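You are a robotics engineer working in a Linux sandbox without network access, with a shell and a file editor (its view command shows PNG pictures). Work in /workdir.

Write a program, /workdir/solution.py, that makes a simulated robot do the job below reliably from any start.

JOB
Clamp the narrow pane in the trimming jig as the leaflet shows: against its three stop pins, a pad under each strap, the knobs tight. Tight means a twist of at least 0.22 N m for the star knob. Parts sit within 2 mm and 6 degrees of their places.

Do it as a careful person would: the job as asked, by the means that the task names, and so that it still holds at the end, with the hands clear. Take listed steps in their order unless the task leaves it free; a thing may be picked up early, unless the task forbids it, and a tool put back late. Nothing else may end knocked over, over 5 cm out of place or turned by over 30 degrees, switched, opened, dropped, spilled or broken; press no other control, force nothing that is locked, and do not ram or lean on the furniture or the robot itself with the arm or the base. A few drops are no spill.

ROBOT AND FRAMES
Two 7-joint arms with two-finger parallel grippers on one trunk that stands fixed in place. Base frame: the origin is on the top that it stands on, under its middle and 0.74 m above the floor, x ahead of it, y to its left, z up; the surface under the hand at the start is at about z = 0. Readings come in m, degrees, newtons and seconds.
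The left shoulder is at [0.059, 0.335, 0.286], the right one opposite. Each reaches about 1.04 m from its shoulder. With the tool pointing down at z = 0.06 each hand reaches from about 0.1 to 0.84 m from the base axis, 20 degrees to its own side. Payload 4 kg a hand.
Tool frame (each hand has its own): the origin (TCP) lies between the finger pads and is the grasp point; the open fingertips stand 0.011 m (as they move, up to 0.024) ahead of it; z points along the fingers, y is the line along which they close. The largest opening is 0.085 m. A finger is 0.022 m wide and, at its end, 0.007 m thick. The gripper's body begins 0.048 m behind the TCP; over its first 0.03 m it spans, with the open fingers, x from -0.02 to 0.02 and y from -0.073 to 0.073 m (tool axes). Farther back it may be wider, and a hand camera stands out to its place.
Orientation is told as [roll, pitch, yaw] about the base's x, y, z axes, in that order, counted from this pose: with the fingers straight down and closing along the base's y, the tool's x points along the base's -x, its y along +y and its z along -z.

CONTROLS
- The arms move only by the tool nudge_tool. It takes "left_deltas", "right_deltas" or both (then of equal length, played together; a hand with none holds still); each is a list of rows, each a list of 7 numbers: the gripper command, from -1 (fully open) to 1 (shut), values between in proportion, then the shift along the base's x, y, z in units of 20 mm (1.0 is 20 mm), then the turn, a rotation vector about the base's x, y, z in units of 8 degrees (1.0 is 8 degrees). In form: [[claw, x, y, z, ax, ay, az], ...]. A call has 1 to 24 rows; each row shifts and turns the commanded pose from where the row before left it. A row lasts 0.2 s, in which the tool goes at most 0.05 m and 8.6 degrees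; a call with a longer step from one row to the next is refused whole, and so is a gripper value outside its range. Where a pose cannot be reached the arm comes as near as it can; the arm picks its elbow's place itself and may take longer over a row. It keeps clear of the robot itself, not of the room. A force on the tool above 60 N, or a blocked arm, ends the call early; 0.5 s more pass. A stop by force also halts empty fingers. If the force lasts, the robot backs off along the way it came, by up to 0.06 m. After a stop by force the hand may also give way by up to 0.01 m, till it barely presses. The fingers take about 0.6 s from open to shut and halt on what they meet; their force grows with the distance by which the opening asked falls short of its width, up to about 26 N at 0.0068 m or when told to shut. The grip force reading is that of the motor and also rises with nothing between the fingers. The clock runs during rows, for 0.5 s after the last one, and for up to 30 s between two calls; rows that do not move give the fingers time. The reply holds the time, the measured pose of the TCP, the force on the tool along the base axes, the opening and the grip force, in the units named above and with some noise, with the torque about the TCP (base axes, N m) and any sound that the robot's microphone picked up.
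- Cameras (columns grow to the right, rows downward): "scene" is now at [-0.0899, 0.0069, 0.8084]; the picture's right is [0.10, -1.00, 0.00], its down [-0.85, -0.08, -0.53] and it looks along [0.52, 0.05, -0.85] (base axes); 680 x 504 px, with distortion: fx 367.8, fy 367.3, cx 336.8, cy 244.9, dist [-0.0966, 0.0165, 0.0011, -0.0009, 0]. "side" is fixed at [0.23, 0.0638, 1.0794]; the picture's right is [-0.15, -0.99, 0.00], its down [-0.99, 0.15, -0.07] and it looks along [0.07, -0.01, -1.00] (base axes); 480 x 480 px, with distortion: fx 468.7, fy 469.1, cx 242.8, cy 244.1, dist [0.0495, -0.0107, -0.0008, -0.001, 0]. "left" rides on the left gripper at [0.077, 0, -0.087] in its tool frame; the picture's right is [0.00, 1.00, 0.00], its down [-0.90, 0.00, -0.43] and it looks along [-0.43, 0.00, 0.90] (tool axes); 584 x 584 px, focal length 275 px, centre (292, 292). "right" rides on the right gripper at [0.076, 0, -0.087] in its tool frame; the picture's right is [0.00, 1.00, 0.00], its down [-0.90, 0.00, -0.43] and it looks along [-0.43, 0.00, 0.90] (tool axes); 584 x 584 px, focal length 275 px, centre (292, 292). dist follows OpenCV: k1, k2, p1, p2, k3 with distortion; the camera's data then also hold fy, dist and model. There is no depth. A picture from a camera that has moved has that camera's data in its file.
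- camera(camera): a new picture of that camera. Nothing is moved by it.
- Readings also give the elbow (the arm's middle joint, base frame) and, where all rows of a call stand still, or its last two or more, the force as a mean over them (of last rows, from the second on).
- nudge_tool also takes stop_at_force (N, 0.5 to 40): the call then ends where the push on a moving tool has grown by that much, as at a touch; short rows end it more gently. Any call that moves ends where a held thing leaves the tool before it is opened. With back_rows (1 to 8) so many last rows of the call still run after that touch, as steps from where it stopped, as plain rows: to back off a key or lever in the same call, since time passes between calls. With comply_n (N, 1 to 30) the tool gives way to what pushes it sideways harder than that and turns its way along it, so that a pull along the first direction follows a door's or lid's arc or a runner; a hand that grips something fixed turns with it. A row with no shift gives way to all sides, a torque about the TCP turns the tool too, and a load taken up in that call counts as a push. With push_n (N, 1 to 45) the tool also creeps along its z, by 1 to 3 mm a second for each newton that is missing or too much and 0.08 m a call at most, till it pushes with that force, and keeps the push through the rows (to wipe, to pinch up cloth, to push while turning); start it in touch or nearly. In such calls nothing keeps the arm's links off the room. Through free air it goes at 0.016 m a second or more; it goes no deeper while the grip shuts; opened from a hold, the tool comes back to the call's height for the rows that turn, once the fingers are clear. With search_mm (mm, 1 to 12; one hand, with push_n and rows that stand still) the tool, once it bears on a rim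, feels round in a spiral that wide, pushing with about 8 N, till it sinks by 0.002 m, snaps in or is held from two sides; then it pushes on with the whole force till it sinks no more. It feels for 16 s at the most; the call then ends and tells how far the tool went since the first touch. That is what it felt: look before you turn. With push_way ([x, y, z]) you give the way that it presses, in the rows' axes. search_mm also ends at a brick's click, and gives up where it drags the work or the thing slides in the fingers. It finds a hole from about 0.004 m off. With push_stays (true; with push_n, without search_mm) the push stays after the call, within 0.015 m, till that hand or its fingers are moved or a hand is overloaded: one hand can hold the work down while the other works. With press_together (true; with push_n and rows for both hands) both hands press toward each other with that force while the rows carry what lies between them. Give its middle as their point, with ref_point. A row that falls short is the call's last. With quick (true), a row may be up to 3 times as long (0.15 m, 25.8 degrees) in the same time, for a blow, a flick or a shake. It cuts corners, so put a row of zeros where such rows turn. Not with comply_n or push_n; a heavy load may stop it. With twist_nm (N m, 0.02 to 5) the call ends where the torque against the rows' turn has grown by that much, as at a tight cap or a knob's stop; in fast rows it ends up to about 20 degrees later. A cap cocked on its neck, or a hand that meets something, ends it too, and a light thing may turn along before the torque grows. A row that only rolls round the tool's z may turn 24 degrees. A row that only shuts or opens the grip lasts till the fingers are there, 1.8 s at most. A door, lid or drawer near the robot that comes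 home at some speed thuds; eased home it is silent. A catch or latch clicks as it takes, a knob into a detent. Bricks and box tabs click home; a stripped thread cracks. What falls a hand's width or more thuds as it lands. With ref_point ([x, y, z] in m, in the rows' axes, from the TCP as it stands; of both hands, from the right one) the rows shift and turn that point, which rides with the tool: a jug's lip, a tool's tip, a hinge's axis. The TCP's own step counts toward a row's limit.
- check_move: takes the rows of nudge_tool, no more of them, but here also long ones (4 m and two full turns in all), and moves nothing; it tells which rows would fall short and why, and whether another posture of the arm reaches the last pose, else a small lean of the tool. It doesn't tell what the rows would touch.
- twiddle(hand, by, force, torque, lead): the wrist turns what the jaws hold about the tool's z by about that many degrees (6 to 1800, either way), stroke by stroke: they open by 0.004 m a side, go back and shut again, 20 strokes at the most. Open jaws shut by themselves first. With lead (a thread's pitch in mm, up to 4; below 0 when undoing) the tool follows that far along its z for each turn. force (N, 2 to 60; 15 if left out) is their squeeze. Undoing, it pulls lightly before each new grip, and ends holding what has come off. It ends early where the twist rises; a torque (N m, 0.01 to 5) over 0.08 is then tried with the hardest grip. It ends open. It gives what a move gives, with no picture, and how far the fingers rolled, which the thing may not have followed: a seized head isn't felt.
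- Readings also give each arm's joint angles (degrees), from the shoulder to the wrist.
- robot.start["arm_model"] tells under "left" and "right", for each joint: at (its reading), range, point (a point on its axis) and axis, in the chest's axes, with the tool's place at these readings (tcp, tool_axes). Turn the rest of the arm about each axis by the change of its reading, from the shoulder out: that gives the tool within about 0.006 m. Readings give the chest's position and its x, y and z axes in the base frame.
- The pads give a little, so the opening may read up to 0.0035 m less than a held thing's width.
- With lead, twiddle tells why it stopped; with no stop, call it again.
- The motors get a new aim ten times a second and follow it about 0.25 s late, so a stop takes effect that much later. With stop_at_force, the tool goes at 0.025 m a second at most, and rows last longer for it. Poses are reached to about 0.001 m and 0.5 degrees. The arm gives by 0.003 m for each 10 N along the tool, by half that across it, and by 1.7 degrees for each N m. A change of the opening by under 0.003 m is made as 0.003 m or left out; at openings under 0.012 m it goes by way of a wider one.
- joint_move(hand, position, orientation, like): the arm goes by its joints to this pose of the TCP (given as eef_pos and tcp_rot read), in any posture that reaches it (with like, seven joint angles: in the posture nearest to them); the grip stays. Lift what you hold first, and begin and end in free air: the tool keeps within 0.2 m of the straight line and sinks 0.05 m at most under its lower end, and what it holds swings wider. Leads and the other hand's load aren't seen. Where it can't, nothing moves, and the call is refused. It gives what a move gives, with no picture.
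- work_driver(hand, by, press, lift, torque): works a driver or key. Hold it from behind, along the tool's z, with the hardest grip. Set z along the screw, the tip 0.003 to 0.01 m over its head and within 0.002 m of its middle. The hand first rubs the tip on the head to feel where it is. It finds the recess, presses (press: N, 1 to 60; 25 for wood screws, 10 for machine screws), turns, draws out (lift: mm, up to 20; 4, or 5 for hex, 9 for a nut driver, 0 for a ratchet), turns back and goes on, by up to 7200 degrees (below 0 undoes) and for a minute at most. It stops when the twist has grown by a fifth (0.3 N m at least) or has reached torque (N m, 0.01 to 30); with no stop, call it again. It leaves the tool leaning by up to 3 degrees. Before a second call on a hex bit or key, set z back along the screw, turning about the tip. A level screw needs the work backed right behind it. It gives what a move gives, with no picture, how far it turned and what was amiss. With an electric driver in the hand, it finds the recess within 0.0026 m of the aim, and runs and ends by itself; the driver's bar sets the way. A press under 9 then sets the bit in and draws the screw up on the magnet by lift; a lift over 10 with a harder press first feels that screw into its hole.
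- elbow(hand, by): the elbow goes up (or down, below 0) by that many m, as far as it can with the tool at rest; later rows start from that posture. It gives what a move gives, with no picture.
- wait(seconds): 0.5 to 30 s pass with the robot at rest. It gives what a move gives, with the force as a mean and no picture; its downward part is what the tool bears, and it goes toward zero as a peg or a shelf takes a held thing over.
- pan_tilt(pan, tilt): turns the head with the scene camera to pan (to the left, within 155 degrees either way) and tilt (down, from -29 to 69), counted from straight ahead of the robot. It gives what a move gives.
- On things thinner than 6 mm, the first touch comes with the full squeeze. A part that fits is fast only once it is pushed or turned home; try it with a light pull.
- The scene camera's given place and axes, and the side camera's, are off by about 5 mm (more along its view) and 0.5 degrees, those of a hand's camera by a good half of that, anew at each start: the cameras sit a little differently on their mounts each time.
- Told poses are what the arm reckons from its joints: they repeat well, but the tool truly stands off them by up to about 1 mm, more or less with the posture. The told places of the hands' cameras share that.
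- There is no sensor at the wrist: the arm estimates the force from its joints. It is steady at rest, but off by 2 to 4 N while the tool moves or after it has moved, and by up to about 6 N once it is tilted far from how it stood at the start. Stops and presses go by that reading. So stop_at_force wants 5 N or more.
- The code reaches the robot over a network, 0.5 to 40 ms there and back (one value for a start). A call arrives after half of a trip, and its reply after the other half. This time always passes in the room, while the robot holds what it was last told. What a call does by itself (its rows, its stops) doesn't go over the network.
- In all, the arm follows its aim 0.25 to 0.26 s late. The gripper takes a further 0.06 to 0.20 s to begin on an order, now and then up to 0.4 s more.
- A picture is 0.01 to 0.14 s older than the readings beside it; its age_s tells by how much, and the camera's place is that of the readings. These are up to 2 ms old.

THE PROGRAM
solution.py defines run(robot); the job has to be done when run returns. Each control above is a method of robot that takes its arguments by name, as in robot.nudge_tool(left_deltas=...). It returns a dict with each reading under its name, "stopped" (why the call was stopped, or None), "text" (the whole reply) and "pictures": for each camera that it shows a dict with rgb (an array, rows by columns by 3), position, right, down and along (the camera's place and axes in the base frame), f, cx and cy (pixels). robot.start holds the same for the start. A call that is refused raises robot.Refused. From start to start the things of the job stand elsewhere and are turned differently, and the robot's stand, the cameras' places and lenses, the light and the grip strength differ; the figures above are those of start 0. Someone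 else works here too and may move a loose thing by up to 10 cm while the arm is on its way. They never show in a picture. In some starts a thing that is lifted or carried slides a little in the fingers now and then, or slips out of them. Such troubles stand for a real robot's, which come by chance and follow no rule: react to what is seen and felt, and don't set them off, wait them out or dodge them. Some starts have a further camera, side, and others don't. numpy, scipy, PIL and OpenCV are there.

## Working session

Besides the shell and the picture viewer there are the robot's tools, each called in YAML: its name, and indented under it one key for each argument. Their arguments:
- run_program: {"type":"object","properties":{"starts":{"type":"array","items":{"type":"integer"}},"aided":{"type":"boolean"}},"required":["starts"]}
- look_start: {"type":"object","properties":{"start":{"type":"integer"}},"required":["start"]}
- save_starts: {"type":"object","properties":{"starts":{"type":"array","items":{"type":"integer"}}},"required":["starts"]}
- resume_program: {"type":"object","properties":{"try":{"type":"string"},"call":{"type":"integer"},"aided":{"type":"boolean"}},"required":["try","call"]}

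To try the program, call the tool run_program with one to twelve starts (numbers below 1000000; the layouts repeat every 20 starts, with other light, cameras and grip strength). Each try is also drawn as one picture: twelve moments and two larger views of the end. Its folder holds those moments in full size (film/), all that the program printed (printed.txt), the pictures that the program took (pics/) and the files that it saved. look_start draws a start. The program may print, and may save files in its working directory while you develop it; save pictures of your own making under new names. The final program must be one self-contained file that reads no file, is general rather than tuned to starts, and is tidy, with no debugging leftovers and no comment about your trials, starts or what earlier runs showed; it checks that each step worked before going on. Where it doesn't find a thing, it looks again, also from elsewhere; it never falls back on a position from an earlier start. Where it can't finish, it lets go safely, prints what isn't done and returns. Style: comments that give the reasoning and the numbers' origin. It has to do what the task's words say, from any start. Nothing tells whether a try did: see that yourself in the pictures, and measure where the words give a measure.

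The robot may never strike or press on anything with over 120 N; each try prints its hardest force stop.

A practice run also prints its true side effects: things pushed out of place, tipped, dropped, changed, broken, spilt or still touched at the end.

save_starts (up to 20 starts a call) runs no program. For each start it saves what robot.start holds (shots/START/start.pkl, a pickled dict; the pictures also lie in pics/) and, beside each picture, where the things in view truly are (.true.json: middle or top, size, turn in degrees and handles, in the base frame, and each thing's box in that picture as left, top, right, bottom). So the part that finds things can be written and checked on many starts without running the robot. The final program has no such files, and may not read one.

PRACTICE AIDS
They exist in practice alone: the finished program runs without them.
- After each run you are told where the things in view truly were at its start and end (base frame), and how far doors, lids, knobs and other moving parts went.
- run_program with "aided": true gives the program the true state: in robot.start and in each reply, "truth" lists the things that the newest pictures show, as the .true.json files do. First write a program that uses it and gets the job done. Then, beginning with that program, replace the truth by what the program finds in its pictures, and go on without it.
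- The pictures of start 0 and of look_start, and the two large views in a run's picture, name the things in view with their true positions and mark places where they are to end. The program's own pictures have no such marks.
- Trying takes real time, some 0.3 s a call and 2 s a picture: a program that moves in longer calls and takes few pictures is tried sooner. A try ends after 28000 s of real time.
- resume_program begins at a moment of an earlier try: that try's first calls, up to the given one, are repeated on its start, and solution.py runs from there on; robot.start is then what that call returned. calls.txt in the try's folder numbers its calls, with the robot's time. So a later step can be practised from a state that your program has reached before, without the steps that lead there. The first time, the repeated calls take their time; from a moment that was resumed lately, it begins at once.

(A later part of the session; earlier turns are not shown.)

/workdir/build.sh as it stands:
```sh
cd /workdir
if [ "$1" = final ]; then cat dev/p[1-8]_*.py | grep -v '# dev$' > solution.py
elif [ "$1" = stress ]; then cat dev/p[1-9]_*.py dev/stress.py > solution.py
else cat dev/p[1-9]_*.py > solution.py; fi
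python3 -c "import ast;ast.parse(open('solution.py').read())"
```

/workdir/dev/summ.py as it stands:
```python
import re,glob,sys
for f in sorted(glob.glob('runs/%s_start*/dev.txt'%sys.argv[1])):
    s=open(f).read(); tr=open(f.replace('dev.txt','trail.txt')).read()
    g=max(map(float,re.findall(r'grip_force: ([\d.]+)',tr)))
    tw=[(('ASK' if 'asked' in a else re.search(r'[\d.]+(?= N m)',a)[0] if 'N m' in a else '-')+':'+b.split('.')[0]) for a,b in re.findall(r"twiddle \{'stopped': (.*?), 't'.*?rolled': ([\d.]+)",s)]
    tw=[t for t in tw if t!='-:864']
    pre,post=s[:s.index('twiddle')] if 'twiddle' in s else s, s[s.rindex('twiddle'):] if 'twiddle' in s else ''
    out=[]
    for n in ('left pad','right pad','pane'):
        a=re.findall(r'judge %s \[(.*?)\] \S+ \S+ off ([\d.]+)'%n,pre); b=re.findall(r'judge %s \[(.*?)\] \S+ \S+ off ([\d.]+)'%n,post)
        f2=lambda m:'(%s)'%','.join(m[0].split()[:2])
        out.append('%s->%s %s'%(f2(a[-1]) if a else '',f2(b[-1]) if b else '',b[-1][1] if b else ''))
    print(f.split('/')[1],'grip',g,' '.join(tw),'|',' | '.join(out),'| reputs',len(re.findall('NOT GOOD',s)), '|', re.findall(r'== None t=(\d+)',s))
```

```bash
cd /workdir; python3 dev/summ.py 018; cp solution.py /tmp/solution_018.py; rm -rf dev_018; mkdir dev_018; cp dev/p*.py dev_018/; grep -B6 -A6 "isn't where" runs/018_start*/dev.txt | cut -c1-200 | grep -E "pick|two views|Trouble"
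```

```text
018_start27 grip 20.6 0.34:447 -:432 -:432 0.35:456 -:432 -:432 | (-0.1,-0.2)->(-0.2,-0.6) 0.33 | (-0.5,0.2)->(0.2,0.1) 0.11 | (0.2,0.5)->(0.4,0.4) 0.45 | reputs 0 | ['1287']
018_start29 grip 25.7 ASK:453 ASK:1 ASK:462 ASK:27 | (-1.1,0.9)->(-0.7,1.) 0.60 | (-0.9,-0.4)->(-0.3,-0.4) 0.24 | (0.,0.6)->(-0.,0.5) 0.19 | reputs 1 | ['1204']
018_start30 grip 22.6 0.35:439 -:432 -:432 0.32:429 -:432 -:432 | (-0.4,-0.1)->(0.1,-0.4) 0.20 | (-0.1,-0.1)->(0.6,-0.2) 0.30 | (-0.3,0.5)->(-0.5,0.6) 0.00 | reputs 0 | ['1227']
018_start31 grip 25.7 0.39:486 ASK:38 -:432 ASK:430 -:432 -:432 | (0.1,0.9)->(0.7,0.6) 0.47 | (-0.6,-0.6)->(0.3,-0.6) 0.35 | (0.1,0.6)->(0.,0.7) 0.26 | reputs 1 | ['1197']
018_start40 grip 37.4 ASK:462 ASK:1 ASK:463 ASK:1 | (-0.7,0.6)->(-0.1,0.5) 0.25 | (-1.,0.)->(-0.6,-0.) 0.28 | (-0.1,0.4)->(-0.1,0.6) 0.12 | reputs 0 | ['1100']
018_start41 grip 23.0 ASK:462 -:432 -:432 ASK:420 ASK:2 | (-1.,0.6)->(-0.6,0.5) 0.38 | (-0.3,-0.4)->(0.6,-0.5) 0.38 | (0.4,-0.1)->(0.1,-0.2) 0.33 | reputs 1 | ['1211']
018_start42 grip 33.5 ASK:441 ASK:1 ASK:432 ASK:1 | (-0.3,0.1)->(-0.1,-0.2) 0.10 | (-0.2,-0.8)->(-0.1,-0.8) 0.38 | (0.2,0.8)->(0.2,0.8) 0.24 | reputs 1 | ['1044']
018_start43 grip 31.6 ASK:453 ASK:2 ASK:462 -:432 -:432 | (-0.7,0.2)->(0.2,-0.4) 0.22 | (-1.3,0.7)->(-1.1,0.5) 0.60 | (-0.4,0.5)->(-0.5,0.6) 0.00 | reputs 1 | ['1261']
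018_start45 grip 30.5 ASK:555 -:432 -:432 ASK:451 -:432 -:432 | (-0.7,0.6)->(-0.1,0.1) 0.05 | (-0.4,0.1)->(-0.3,-0.3) 0.19 | (-0.6,0.6)->(-0.8,0.6) 0.00 | reputs 0 | ['1248']
018_start46 grip 38.4 ASK:463 ASK:1 ASK:488 ASK:12 | (-0.9,-0.1)->(-0.6,-0.1) 0.32 | (-1.,0.)->(-0.5,0.5) 0.33 | (0.3,-0.4)->(0.,-0.2) 0.26 | reputs 0 | ['1039']
018_start47 grip 24.8 ASK:452 ASK:73 ASK:462 -:432 -:432 | (-0.4,0.)->(-0.5,-0.3) 0.28 | (-0.8,0.7)->(-0.3,0.7) 0.37 | (-0.6,0.4)->(-0.7,0.5) 0.00 | reputs 1 | ['1229']
018_start48 grip 23.6 ASK:451 ASK:12 ASK:451 -:432 ASK:354 | (-0.6,1.)->(-0.3,0.5) 0.28 | (-0.,-0.)->(0.2,-0.1) 0.37 | (-0.2,0.4)->(-0.2,0.4) 0.06 | reputs 0 | ['1181']
runs/018_start27/dev.txt-      two views [-0.16  0.15 -0.51] 0.03 [ 286.4 -234.2   -0.5] 82.8 ASKEW 1
runs/018_start27/dev.txt:Trouble: the pad isn't where it seemed to be.
runs/018_start29/dev.txt-      two views [ 0.09 -0.19  0.6 ] 0.04 [ 359.9 -330.6    0.6] 149.3 ASKEW 1
runs/018_start29/dev.txt:Trouble: the pad isn't where it seemed to be.
runs/018_start29/dev.txt-   pick pad upright [ 334. -396.   11.] right lean 0 cost 1.9 spare 12 None
runs/018_start30/dev.txt-      two views [-0.03 -0.06 -0.54] 0.04 [227.2 278.6  -0.5] 6.4 ASKEW 1
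runs/018_start30/dev.txt:Trouble: the pane isn't where it seemed to be.
runs/018_start30/dev.txt-   pick pane upright [308. 283.   7.] right lean 0 cost 0.0 spare 12 None
runs/018_start45/dev.txt-      two views [0.38 0.11 0.84] 0.07 [ 363.7 -475.6    0.8] 107.5 ASKEW 0
runs/018_start45/dev.txt:Trouble: the pad isn't where it seemed to be.
runs/018_start45/dev.txt-   pick pad upright [ 354. -392.   11.] right lean 0 cost 1.0 spare 12 None
runs/018_start46/dev.txt-      two views [0.28 0.17 0.5 ] 0.05 [195.2 -30.    0.5] 117.8 ASKEW 1
runs/018_start46/dev.txt:Trouble: the pad isn't where it seemed to be.
runs/018_start47/dev.txt-      two views [-0.01 -0.48 -0.73] 0.08 [344.9 385.2  -0.7] 0.0 ASKEW 0
runs/018_start47/dev.txt:Trouble: the stop pin isn't where it seemed to be.
runs/018_start47/dev.txt-   pick stop pin upright [361. 299.  24.] left lean 0 cost 1.0 spare 12 None
```

```bash
cd /workdir; sh build.sh stress; tail -3 solution.py
```

```text
            raise Trouble(f'DROPPED {name}')
    _go(self, hand, target, joints)
Ways.go = go
```

run_program:
  starts: [1001,1003,1008,1012,1020,1022,1024,1025,1026,1029,1031,1034]
  aided: true

```text
start 1001: the program ran to its end; ended at 1412 s after 632 calls; force stops 0; side effects: none; picture: runs/019_start1001/film.png
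truly, at the start (base frame, m): stop pin middle [0.285, 0.277, 0.017], turned -149.0 degrees; stop pin middle [0.423, 0.266, 0.017], turned -134.0 degrees; stop pin middle [0.466, 0.204, 0.017], turned -169.0 degrees; narrow framed pane middle [0.099, 0.165, 0.005], turned 33.0 degrees; plywood pad middle [0.141, 0.051, 0.006], turned 128.0 degrees; short clamp strap middle [0.388, -0.186, 0.006], turned -61.0 degrees; plywood pad middle [0.132, -0.185, 0.006], turned 59.0 degrees; short clamp strap middle [0.269, -0.158, 0.006], turned 54.0 degrees; star knob middle [0.17, -0.313, 0.011], turned -134.0 degrees; star knob middle [0.306, -0.369, 0.011], turned -79.0 degrees; leaflet middle [0.568, -0.04, 0.133], turned -95.0 degrees; pin block middle [0.355, 0.32, 0.01], turned -90.0 degrees
truly, at the end (base frame, m): stop pin middle [0.269, 0.1, 0.023], turned -46.0 degrees; stop pin middle [0.305, 0.135, 0.023], turned -133.0 degrees; stop pin middle [0.269, 0.0, 0.023], turned 161.0 degrees; narrow framed pane middle [0.305, 0.048, 0.025], turned 91.0 degrees; plywood pad middle [0.306, 0.004, 0.034], turned 92.0 degrees; short clamp strap middle [0.324, -0.191, 0.006], turned 90.0 degrees; plywood pad middle [0.305, 0.094, 0.034], turned 90.0 degrees; short clamp strap middle [0.342, 0.095, 0.046], turned -90.0 degrees; star knob middle [0.17, -0.313, 0.011], turned -134.0 degrees; star knob middle [0.306, -0.369, 0.011], turned -79.0 degrees
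Trouble: DROPPED stop pin.
Trouble: DROPPED stop pin.
Trouble: DROPPED pane.
Trouble: DROPPED pad.
Trouble: DROPPED strap.
Trouble: the right arm fell short of [374. -74. 161.].
Trouble: the right arm fell short of [374. -74. 162.].
Trouble: the right arm fell short of [375. -74. 162.].
Trouble: DROPPED strap.
Trouble: the strap lies the other way up than it seemed.
Trouble: the strap lies the other way up than it seemed.
Trouble: the strap lies the other way up than it seemed.
Trouble: the strap lies the other way up than it seemed.
Trouble: the strap lies the other way up than it seemed.
Trouble: the strap lies the other way up than it seemed.
Trouble: the strap lies the other way up than it seemed.
Trouble: the strap lies the other way up than it seemed.
Trouble: the strap lies the other way up than it seemed.
Trouble: the strap lies the other way up than it seemed.
Trouble: the strap lies the other way up than it seemed.
Trouble: the strap lies the other way up than it seemed.
Not done: right strap, left star knob, right star knob.
real 2532 cpu 450

start 1003: the program ran to its end; ended at 1383 s after 557 calls; force stops 0; side effects: none; picture: runs/019_start1003/film.png
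truly, at the start (base frame, m): stop pin middle [0.333, 0.309, 0.017], turned 121.0 degrees; stop pin middle [0.581, 0.191, 0.017], turned 97.0 degrees; stop pin middle [0.508, 0.125, 0.017], turned -28.0 degrees; narrow framed pane middle [0.267, 0.246, 0.005], turned -88.0 degrees; plywood pad middle [0.203, -0.042, 0.006], turned 37.0 degrees; short clamp strap middle [0.436, -0.19, 0.006], turned 101.0 degrees; plywood pad middle [0.209, -0.186, 0.006], turned -93.0 degrees; short clamp strap middle [0.321, -0.273, 0.006], turned -40.0 degrees; star knob middle [0.179, -0.321, 0.011], turned 1.0 degrees; star knob middle [0.452, -0.336, 0.011], turned -145.0 degrees; pin block middle [0.405, 0.27, 0.01], turned -90.0 degrees; leaflet middle [0.678, -0.124, 0.133], turned -81.0 degrees
truly, at the end (base frame, m): stop pin middle [0.318, -0.05, 0.023], turned 28.0 degrees; stop pin middle [0.318, 0.05, 0.023], turned 70.0 degrees; stop pin middle [0.355, 0.084, 0.023], turned 3.0 degrees; narrow framed pane middle [0.354, 0.0, 0.025], turned -90.0 degrees; plywood pad middle [0.355, -0.045, 0.034], turned 90.0 degrees; short clamp strap middle [0.392, -0.045, 0.046], turned -90.0 degrees; plywood pad middle [0.355, 0.045, 0.034], turned -90.0 degrees; short clamp strap middle [0.392, 0.045, 0.046], turned -90.0 degrees; star knob middle [0.399, -0.045, 0.063], turned -178.0 degrees; star knob middle [0.399, 0.045, 0.063], turned -120.0 degrees
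Trouble: the stop pin slipped out of the right hand.
Trouble: DROPPED strap.
Trouble: DROPPED strap.
Trouble: DROPPED star knob.
Trouble: DROPPED star knob.
The pane is clamped.
real 2033 cpu 243

start 1008: the program ran to its end; ended at 2732 s after 1005 calls; force stops 0; side effects: none; picture: runs/019_start1008/film.png
truly, at the start (base frame, m): stop pin middle [0.268, 0.037, 0.017], turned -120.0 degrees; stop pin middle [0.259, 0.118, 0.017], turned -124.0 degrees; stop pin middle [0.442, 0.073, 0.017], turned 52.0 degrees; narrow framed pane middle [0.152, 0.072, 0.005], turned -47.0 degrees; plywood pad middle [0.138, -0.29, 0.006], turned -177.0 degrees; short clamp strap middle [0.373, -0.403, 0.006], turned 1.0 degrees; plywood pad middle [0.16, -0.422, 0.006], turned -23.0 degrees; short clamp strap middle [0.47, -0.527, 0.006], turned 179.0 degrees; star knob middle [0.261, -0.633, 0.011], turned 106.0 degrees; star knob middle [0.358, -0.558, 0.011], turned 171.0 degrees; leaflet middle [0.6, -0.222, 0.133], turned -93.0 degrees; pin block middle [0.355, 0.07, 0.01], turned -90.0 degrees
truly, at the end (base frame, m): stop pin middle [0.305, -0.115, 0.023], turned -169.0 degrees; stop pin middle [0.268, -0.15, 0.023], turned -122.0 degrees; stop pin middle [0.268, -0.25, 0.023], turned 33.0 degrees; narrow framed pane middle [0.305, -0.201, 0.025], turned 89.0 degrees; plywood pad middle [0.305, -0.157, 0.034], turned -91.0 degrees; short clamp strap middle [0.343, -0.156, 0.046], turned -87.0 degrees; plywood pad middle [0.305, -0.246, 0.034], turned 90.0 degrees; short clamp strap middle [0.343, -0.245, 0.046], turned -90.0 degrees; star knob middle [0.349, -0.155, 0.063], turned 165.0 degrees; star knob middle [0.349, -0.245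, 0.063], turned -42.0 degrees
Trouble: DROPPED stop pin.
Trouble: DROPPED stop pin.
Trouble: DROPPED stop pin.
Trouble: the stop pin slipped out of the left hand.
Trouble: the left arm fell short of [482. 111.  85.].
Trouble: the stop pin slipped out of the right hand.
Trouble: the stop pin slipped out of the left hand.
Trouble: DROPPED pane.
Trouble: the pane slipped out of the left hand.
Trouble: the pane slipped out of the left hand.
Trouble: DROPPED strap.
Trouble: the strap slipped out of the right hand.
Trouble: the strap lies the other way up than it seemed.
Trouble: DROPPED strap.
Trouble: the strap slipped out of the right hand.
Trouble: DROPPED star knob.
The pane is clamped.
real 4112 cpu 1069

start 1012: the program ran to its end; ended at 2649 s after 1053 calls; force stops 0; side effects: none; picture: runs/019_start1012/film.png
truly, at the start (base frame, m): stop pin middle [0.567, 0.281, 0.017], turned -41.0 degrees; stop pin middle [0.396, 0.278, 0.023], turned -100.0 degrees; stop pin middle [0.491, 0.244, 0.017], turned -160.0 degrees; narrow framed pane middle [0.264, 0.254, 0.005], turned -61.0 degrees; plywood pad middle [0.221, -0.111, 0.006], turned 159.0 degrees; short clamp strap middle [0.37, -0.195, 0.006], turned -6.0 degrees; plywood pad middle [0.21, -0.308, 0.006], turned -165.0 degrees; short clamp strap middle [0.286, -0.22, 0.006], turned -101.0 degrees; star knob middle [0.233, -0.377, 0.011], turned -34.0 degrees; star knob middle [0.409, -0.342, 0.011], turned -82.0 degrees; pin block middle [0.396, 0.278, 0.01], turned -100.0 degrees; leaflet middle [0.64, -0.038, 0.133], turned -107.0 degrees
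truly, at the end (base frame, m): stop pin middle [0.318, 0.05, 0.023], turned -101.0 degrees; stop pin middle [0.318, -0.05, 0.023], turned -162.0 degrees; stop pin middle [0.355, 0.085, 0.023], turned 172.0 degrees; narrow framed pane middle [0.354, 0.001, 0.025], turned -90.0 degrees; plywood pad middle [0.355, -0.045, 0.034], turned 90.0 degrees; short clamp strap middle [0.393, -0.045, 0.046], turned -90.0 degrees; plywood pad middle [0.355, 0.045, 0.034], turned -90.0 degrees; short clamp strap middle [0.392, 0.045, 0.046], turned -90.0 degrees; star knob middle [0.399, -0.045, 0.063], turned -32.0 degrees; star knob middle [0.399, 0.045, 0.063], turned -60.0 degrees
Trouble: DROPPED stop pin.
Trouble: DROPPED stop pin.
Trouble: DROPPED pad.
Trouble: DROPPED strap.
Trouble: a strap is nowhere to be seen.
Trouble: a strap is nowhere to be seen.
Trouble: a strap is nowhere to be seen.
Trouble: a strap is nowhere to be seen.
Trouble: a strap is nowhere to be seen.
Trouble: DROPPED star knob.
The pane is clamped.
real 3631 cpu 795

start 1020: the program ran to its end; ended at 1925 s after 727 calls; force stops 0; side effects: none; picture: runs/019_start1020/film.png
truly, at the start (base frame, m): stop pin middle [0.623, 0.27, 0.017], turned -155.0 degrees; stop pin middle [0.467, 0.415, 0.017], turned 75.0 degrees; stop pin middle [0.341, 0.265, 0.017], turned 166.0 degrees; narrow framed pane middle [0.208, 0.266, 0.005], turned -80.0 degrees; plywood pad middle [0.214, 0.067, 0.006], turned 170.0 degrees; short clamp strap middle [0.424, -0.09, 0.006], turned -36.0 degrees; plywood pad middle [0.265, -0.182, 0.006], turned 146.0 degrees; short clamp strap middle [0.305, -0.061, 0.006], turned -93.0 degrees; star knob middle [0.25, -0.293, 0.011], turned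 73.0 degrees; star knob middle [0.345, -0.218, 0.011], turned -38.0 degrees; leaflet middle [0.602, -0.023, 0.133], turned -91.0 degrees; pin block middle [0.405, 0.37, 0.01], turned -90.0 degrees; tape measure middle [0.725, -0.38, 0.033], turned -115.0 degrees
truly, at the end (base frame, m): stop pin middle [0.318, 0.15, 0.023], turned 175.0 degrees; stop pin middle [0.355, 0.184, 0.023], turned 5.0 degrees; stop pin middle [0.318, 0.05, 0.023], turned 17.0 degrees; narrow framed pane middle [0.355, 0.1, 0.025], turned 90.0 degrees; plywood pad middle [0.355, 0.145, 0.034], turned -90.0 degrees; short clamp strap middle [0.393, 0.055, 0.046], turned -90.0 degrees; plywood pad middle [0.355, 0.055, 0.034], turned -90.0 degrees; short clamp strap middle [0.393, 0.144, 0.046], turned -90.0 degrees; star knob middle [0.399, 0.055, 0.063], turned 85.0 degrees; star knob middle [0.399, 0.145, 0.063], turned -70.0 degrees
Trouble: DROPPED stop pin.
Trouble: DROPPED pane.
Trouble: DROPPED pad.
Trouble: DROPPED strap.
Trouble: the star knob slipped out of the left hand.
The pane is clamped.
real 2880 cpu 394

start 1022: the program ran to its end; ended at 1499 s after 630 calls; force stops 0; side effects: none; picture: runs/019_start1022/film.png
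truly, at the start (base frame, m): stop pin middle [0.328, 0.415, 0.017], turned -137.0 degrees; stop pin middle [0.512, 0.236, 0.017], turned 70.0 degrees; stop pin middle [0.425, 0.184, 0.017], turned -83.0 degrees; narrow framed pane middle [0.186, 0.257, 0.005], turned 64.0 degrees; plywood pad middle [0.179, -0.129, 0.006], turned -104.0 degrees; short clamp strap middle [0.37, -0.218, 0.006], turned 96.0 degrees; plywood pad middle [0.21, -0.229, 0.006], turned -9.0 degrees; short clamp strap middle [0.26, -0.299, 0.006], turned -65.0 degrees; star knob middle [0.3, -0.457, 0.011], turned 108.0 degrees; star knob middle [0.443, -0.353, 0.011], turned -54.0 degrees; leaflet middle [0.609, -0.068, 0.133], turned -97.0 degrees; pin block middle [0.405, 0.27, 0.01], turned -90.0 degrees; tape measure middle [0.725, -0.48, 0.033], turned -115.0 degrees
truly, at the end (base frame, m): stop pin middle [0.319, 0.05, 0.023], turned 62.0 degrees; stop pin middle [0.355, 0.084, 0.023], turned 41.0 degrees; stop pin middle [0.318, -0.05, 0.023], turned -5.0 degrees; narrow framed pane middle [0.355, 0.0, 0.025], turned 90.0 degrees; plywood pad middle [0.354, -0.045, 0.034], turned -90.0 degrees; short clamp strap middle [0.392, -0.046, 0.046], turned -90.0 degrees; plywood pad middle [0.355, 0.044, 0.034], turned -90.0 degrees; short clamp strap middle [0.392, 0.044, 0.046], turned -90.0 degrees; star knob middle [0.399, 0.045, 0.063], turned 138.0 degrees; star knob middle [0.399, -0.045, 0.063], turned -60.0 degrees
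Trouble: DROPPED stop pin.
Trouble: the stop pin slipped out of the right hand.
Trouble: the right hand met something.
Trouble: DROPPED stop pin.
Trouble: DROPPED pane.
Trouble: DROPPED pad.
Trouble: DROPPED strap.
The pane is clamped.
real 2369 cpu 289

start 1024: the program ran to its end; ended at 2422 s after 476 calls; force stops 0; side effects: none; picture: runs/019_start1024/film.png
truly, at the start (base frame, m): stop pin middle [0.489, 0.353, 0.017], turned 87.0 degrees; stop pin middle [0.48, 0.219, 0.017], turned 86.0 degrees; stop pin middle [0.42, 0.162, 0.009], turned -175.0 degrees; narrow framed pane middle [0.276, 0.31, 0.005], turned -84.0 degrees; plywood pad middle [0.217, -0.059, 0.006], turned -28.0 degrees; short clamp strap middle [0.339, -0.195, 0.006], turned -67.0 degrees; plywood pad middle [0.31, -0.285, 0.006], turned 109.0 degrees; short clamp strap middle [0.473, -0.201, 0.006], turned -83.0 degrees; star knob middle [0.216, -0.216, 0.011], turned 149.0 degrees; star knob middle [0.381, -0.281, 0.011], turned 31.0 degrees; leaflet middle [0.678, 0.079, 0.133], turned -85.0 degrees; pin block middle [0.405, 0.27, 0.01], turned -90.0 degrees
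truly, at the end (base frame, m): stop pin middle [0.355, 0.084, 0.023], turned 25.0 degrees; stop pin middle [0.398, 0.17, 0.009], turned 2.0 degrees; stop pin middle [0.319, 0.05, 0.023], turned -18.0 degrees; narrow framed pane middle [0.276, 0.31, 0.005], turned -84.0 degrees; plywood pad middle [0.217, -0.059, 0.006], turned -28.0 degrees; short clamp strap middle [0.339, -0.195, 0.006], turned -67.0 degrees; plywood pad middle [0.31, -0.285, 0.006], turned 109.0 degrees; short clamp strap middle [0.473, -0.201, 0.006], turned -83.0 degrees; star knob middle [0.216, -0.216, 0.011], turned 149.0 degrees; star knob middle [0.381, -0.281, 0.011], turned 31.0 degrees
Trouble: DROPPED stop pin.
Trouble: the left hand met something.
Trouble: the stop pin doesn't stay where it was seen.
Trouble: the stop pin doesn't stay where it was seen.
Trouble: the stop pin doesn't stay where it was seen.
Trouble: the stop pin doesn't stay where it was seen.
Trouble: the stop pin doesn't stay where it was seen.
Trouble: the stop pin doesn't stay where it was seen.
Trouble: the stop pin doesn't stay where it was seen.
Trouble: the stop pin doesn't stay where it was seen.
Trouble: the stop pin doesn't stay where it was seen.
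Trouble: the stop pin doesn't stay where it was seen.
Trouble: the stop pin doesn't stay where it was seen.
Trouble: the stop pin isn't where it seemed to be.
Trouble: the stop pin isn't where it seemed to be.
Trouble: the stop pin isn't where it seemed to be.
Trouble: the stop pin isn't where it seemed to be.
Trouble: the stop pin isn't where it seemed to be.
Trouble: the stop pin isn't where it seemed to be.
Trouble: the stop pin isn't where it seemed to be.
Trouble: the stop pin isn't where it seemed to be.
Not done: right stop pin, pane, left pad, right pad, left strap, right strap, left star kn
real 4296 cpu 1720

start 1025: the program ran to its end; ended at 1396 s after 564 calls; force stops 0; side effects: none; picture: runs/019_start1025/film.png
truly, at the start (base frame, m): stop pin middle [0.492, 0.18, 0.017], turned -166.0 degrees; stop pin middle [0.493, 0.125, 0.017], turned -27.0 degrees; stop pin middle [0.479, -0.041, 0.017], turned -53.0 degrees; narrow framed pane middle [0.26, 0.076, 0.005], turned 70.0 degrees; plywood pad middle [0.218, -0.347, 0.006], turned 155.0 degrees; short clamp strap middle [0.509, -0.349, 0.006], turned 80.0 degrees; plywood pad middle [0.364, -0.476, 0.006], turned -162.0 degrees; short clamp strap middle [0.443, -0.42, 0.006], turned -80.0 degrees; star knob middle [0.199, -0.577, 0.011], turned -34.0 degrees; star knob middle [0.42, -0.552, 0.011], turned 4.0 degrees; leaflet middle [0.659, -0.066, 0.133], turned -79.0 degrees; pin block middle [0.405, 0.12, 0.01], turned -90.0 degrees
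truly, at the end (base frame, m): stop pin middle [0.318, -0.2, 0.023], turned -10.0 degrees; stop pin middle [0.355, -0.065, 0.023], turned -59.0 degrees; stop pin middle [0.318, -0.1, 0.023], turned -81.0 degrees; narrow framed pane middle [0.354, -0.149, 0.025], turned 90.0 degrees; plywood pad middle [0.355, -0.105, 0.034], turned 90.0 degrees; short clamp strap middle [0.391, -0.105, 0.046], turned -90.0 degrees; plywood pad middle [0.356, -0.195, 0.034], turned -90.0 degrees; short clamp strap middle [0.393, -0.195, 0.046], turned -90.0 degrees; star knob middle [0.399, -0.105, 0.063], turned 30.0 degrees; star knob middle [0.399, -0.195, 0.063], turned -85.0 degrees
Trouble: DROPPED stop pin.
Trouble: DROPPED stop pin.
Trouble: DROPPED pad.
Trouble: the strap slipped out of the right hand.
Trouble: DROPPED star knob.
The pane is clamped.
real 2287 cpu 280

start 1026: the program ran to its end; ended at 1203 s after 472 calls; force stops 0; side effects: none; picture: runs/019_start1026/film.png
truly, at the start (base frame, m): stop pin middle [0.574, 0.444, 0.017], turned 127.0 degrees; stop pin middle [0.493, 0.337, 0.017], turned -22.0 degrees; stop pin middle [0.548, 0.271, 0.017], turned 0.0 degrees; narrow framed pane middle [0.273, 0.361, 0.005], turned 117.0 degrees; plywood pad middle [0.195, -0.03, 0.006], turned 28.0 degrees; short clamp strap middle [0.415, -0.067, 0.006], turned -56.0 degrees; plywood pad middle [0.287, -0.072, 0.006], turned -84.0 degrees; short clamp strap middle [0.335, -0.185, 0.006], turned -69.0 degrees; star knob middle [0.112, -0.238, 0.011], turned 45.0 degrees; star knob middle [0.256, -0.268, 0.011], turned 79.0 degrees; pin block middle [0.405, 0.37, 0.01], turned -90.0 degrees; leaflet middle [0.628, 0.008, 0.133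], turned -100.0 degrees
truly, at the end (base frame, m): stop pin middle [0.318, 0.15, 0.023], turned 69.0 degrees; stop pin middle [0.355, 0.184, 0.023], turned -52.0 degrees; stop pin middle [0.319, 0.05, 0.023], turned -28.0 degrees; narrow framed pane middle [0.355, 0.101, 0.025], turned 90.0 degrees; plywood pad middle [0.355, 0.055, 0.034], turned 90.0 degrees; short clamp strap middle [0.393, 0.145, 0.046], turned -90.0 degrees; plywood pad middle [0.355, 0.145, 0.034], turned -90.0 degrees; short clamp strap middle [0.392, 0.055, 0.046], turned -90.0 degrees; star knob middle [0.399, 0.055, 0.063], turned -146.0 degrees; star knob middle [0.399, 0.145, 0.063], turned 85.0 degrees
Trouble: DROPPED star knob.
The pane is clamped.
real 1739 cpu 208

start 1029: the program ran to its end; ended at 1661 s after 729 calls; force stops 0; side effects: none; picture: runs/019_start1029/film.png
truly, at the start (base frame, m): stop pin middle [0.506, 0.388, 0.017], turned 116.0 degrees; stop pin middle [0.509, 0.286, 0.017], turned -132.0 degrees; stop pin middle [0.263, 0.167, 0.017], turned -70.0 degrees; narrow framed pane middle [0.214, 0.299, 0.005], turned -57.0 degrees; plywood pad middle [0.308, -0.193, 0.006], turned -4.0 degrees; short clamp strap middle [0.417, -0.179, 0.006], turned 74.0 degrees; plywood pad middle [0.361, -0.331, 0.006], turned -121.0 degrees; short clamp strap middle [0.443, -0.299, 0.006], turned 21.0 degrees; star knob middle [0.196, -0.303, 0.011], turned 128.0 degrees; star knob middle [0.37, -0.257, 0.011], turned -122.0 degrees; pin block middle [0.405, 0.27, 0.01], turned -90.0 degrees; leaflet middle [0.625, -0.042, 0.133], turned -78.0 degrees
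truly, at the end (base frame, m): stop pin middle [0.318, 0.05, 0.023], turned 56.0 degrees; stop pin middle [0.355, 0.084, 0.023], turned -155.0 degrees; stop pin middle [0.318, -0.05, 0.023], turned 65.0 degrees; narrow framed pane middle [0.355, 0.0, 0.025], turned -90.0 degrees; plywood pad middle [0.355, -0.045, 0.034], turned 90.0 degrees; short clamp strap middle [0.393, 0.044, 0.046], turned 90.0 degrees; plywood pad middle [0.354, 0.045, 0.034], turned -90.0 degrees; short clamp strap middle [0.199, -0.005, 0.006], turned 0.0 degrees; star knob middle [0.196, -0.303, 0.011], turned 128.0 degrees; star knob middle [0.37, -0.257, 0.011], turned -122.0 degrees
Trouble: DROPPED stop pin.
Trouble: DROPPED stop pin.
Trouble: the stop pin slipped out of the left hand.
Trouble: DROPPED pane.
Trouble: the pad isn't where it seemed to be.
Trouble: DROPPED pad.
Trouble: DROPPED strap.
Trouble: the strap lies the other way up than it seemed.
Trouble: the pad isn't where it seemed to be.
Trouble: DROPPED strap.
Trouble: the strap lies the other way up than it seemed.
Trouble: the strap lies the other way up than it seemed.
Trouble: the strap lies the other way up than it seemed.
Trouble: the strap lies the other way up than it seemed.
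Trouble: the strap lies the other way up than it seemed.
Trouble: the strap lies the other way up than it seemed.
Trouble: the strap lies the other way up than it seemed.
Trouble: the strap lies the other way up than it seemed.
Trouble: the strap lies the other way up than it seemed.
Trouble: the strap lies the other way up than it seemed.
Trouble: the strap lies the other way up than it seemed.
Not done: right strap, left star knob, right star knob.
real 2925 cpu 600

start 1031: the program ran to its end; ended at 1513 s after 622 calls; force stops 0; side effects: none; picture: runs/019_start1031/film.png
truly, at the start (base frame, m): stop pin middle [0.513, 0.352, 0.017], turned 50.0 degrees; stop pin middle [0.497, 0.205, 0.017], turned -141.0 degrees; stop pin middle [0.446, 0.161, 0.017], turned -119.0 degrees; narrow framed pane middle [0.22, 0.289, 0.005], turned 87.0 degrees; plywood pad middle [0.296, -0.186, 0.006], turned -154.0 degrees; short clamp strap middle [0.496, -0.213, 0.006], turned 123.0 degrees; plywood pad middle [0.371, -0.22, 0.006], turned 20.0 degrees; short clamp strap middle [0.458, -0.301, 0.006], turned 116.0 degrees; star knob middle [0.256, -0.393, 0.011], turned 93.0 degrees; star knob middle [0.451, -0.414, 0.011], turned 166.0 degrees; leaflet middle [0.639, 0.089, 0.133], turned -92.0 degrees; pin block middle [0.405, 0.27, 0.01], turned -90.0 degrees; tape measure middle [0.725, -0.48, 0.033], turned -115.0 degrees
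truly, at the end (base frame, m): stop pin middle [0.355, 0.084, 0.023], turned -8.0 degrees; stop pin middle [0.319, 0.05, 0.023], turned -163.0 degrees; stop pin middle [0.319, -0.05, 0.023], turned -115.0 degrees; narrow framed pane middle [0.355, 0.0, 0.025], turned 90.0 degrees; plywood pad middle [0.355, 0.045, 0.034], turned 90.0 degrees; short clamp strap middle [0.393, 0.045, 0.046], turned -90.0 degrees; plywood pad middle [0.355, -0.045, 0.034], turned 90.0 degrees; short clamp strap middle [0.393, -0.046, 0.046], turned -90.0 degrees; star knob middle [0.399, 0.045, 0.063], turned 51.0 degrees; star knob middle [0.399, -0.045, 0.063], turned 180.0 degrees
Trouble: DROPPED stop pin.
Trouble: DROPPED stop pin.
Trouble: DROPPED pane.
Trouble: DROPPED pad.
Trouble: DROPPED pad.
Trouble: DROPPED star knob.
Trouble: DROPPED star knob.
The pane is clamped.
real 2554 cpu 345

start 1034: the program ran to its end; ended at 1762 s after 660 calls; force stops 0; side effects: none; picture: runs/019_start1034/film.png
truly, at the start (base frame, m): stop pin middle [0.515, 0.33, 0.017], turned 160.0 degrees; stop pin middle [0.472, 0.273, 0.017], turned -139.0 degrees; stop pin middle [0.486, 0.114, 0.017], turned 136.0 degrees; narrow framed pane middle [0.274, 0.234, 0.005], turned -142.0 degrees; plywood pad middle [0.235, -0.15, 0.006], turned -38.0 degrees; short clamp strap middle [0.453, -0.189, 0.006], turned 74.0 degrees; plywood pad middle [0.141, -0.142, 0.006], turned 136.0 degrees; short clamp strap middle [0.419, -0.25, 0.006], turned -102.0 degrees; star knob middle [0.208, -0.331, 0.011], turned 19.0 degrees; star knob middle [0.35, -0.331, 0.011], turned -74.0 degrees; leaflet middle [0.645, 0.078, 0.133], turned -85.0 degrees; pin block middle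 [0.405, 0.27, 0.01], turned -90.0 degrees; tape measure middle [0.725, -0.48, 0.033], turned -115.0 degrees
truly, at the end (base frame, m): stop pin middle [0.355, 0.084, 0.023], turned 130.0 degrees; stop pin middle [0.318, -0.05, 0.023], turned -72.0 degrees; stop pin middle [0.319, 0.05, 0.023], turned 30.0 degrees; narrow framed pane middle [0.355, 0.0, 0.025], turned -90.0 degrees; plywood pad middle [0.355, 0.045, 0.034], turned -91.0 degrees; short clamp strap middle [0.392, -0.045, 0.046], turned -90.0 degrees; plywood pad middle [0.355, -0.046, 0.034], turned -90.0 degrees; short clamp strap middle [0.392, 0.044, 0.046], turned -89.0 degrees; star knob middle [0.399, -0.045, 0.063], turned 1.0 degrees; star knob middle [0.399, 0.045, 0.063], turned -70.0 degrees
Trouble: the stop pin isn't where it seemed to be.
Trouble: the stop pin slipped out of the left hand.
Trouble: the stop pin slipped out of the left hand.
Trouble: DROPPED stop pin.
Trouble: DROPPED pane.
Trouble: the pane slipped out of the right hand.
Trouble: DROPPED pad.
Trouble: DROPPED strap.
Trouble: DROPPED star knob.
Trouble: the star knob slipped out of the left hand.
The pane is clamped.
real 2738 cpu 365
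```

```bash
cd /workdir && cat build.sh && wc -l dev/p*.py && ls runs | tail -30
```

```text
cd /workdir
if [ "$1" = final ]; then cat dev/p[1-8]_*.py | grep -v '# dev$' > solution.py
elif [ "$1" = stress ]; then cat dev/p[1-9]_*.py dev/stress.py > solution.py
else cat dev/p[1-9]_*.py > solution.py; fi
python3 -c "import ast;ast.parse(open('solution.py').read())"
   216 dev/p1_geom.py
   276 dev/p2_models.py
   446 dev/p3_view.py
    74 dev/p4_arm.py
   142 dev/p5_hand.py
   380 dev/p6_world.py
   210 dev/p7_plan.py
   449 dev/p8_job.py
    35 dev/p9_dev.py
  2228 total
017_start34
017_start35
017_start38
017_start39
017_start44
017_start56
018_start27
018_start29
018_start30
018_start31
018_start40
018_start41
018_start42
018_start43
018_start45
018_start46
018_start47
018_start48
019_start1001
019_start1003
019_start1008
019_start1012
019_start1020
019_start1022
019_start1024
019_start1025
019_start1026
019_start1029
019_start1031
019_start1034
```

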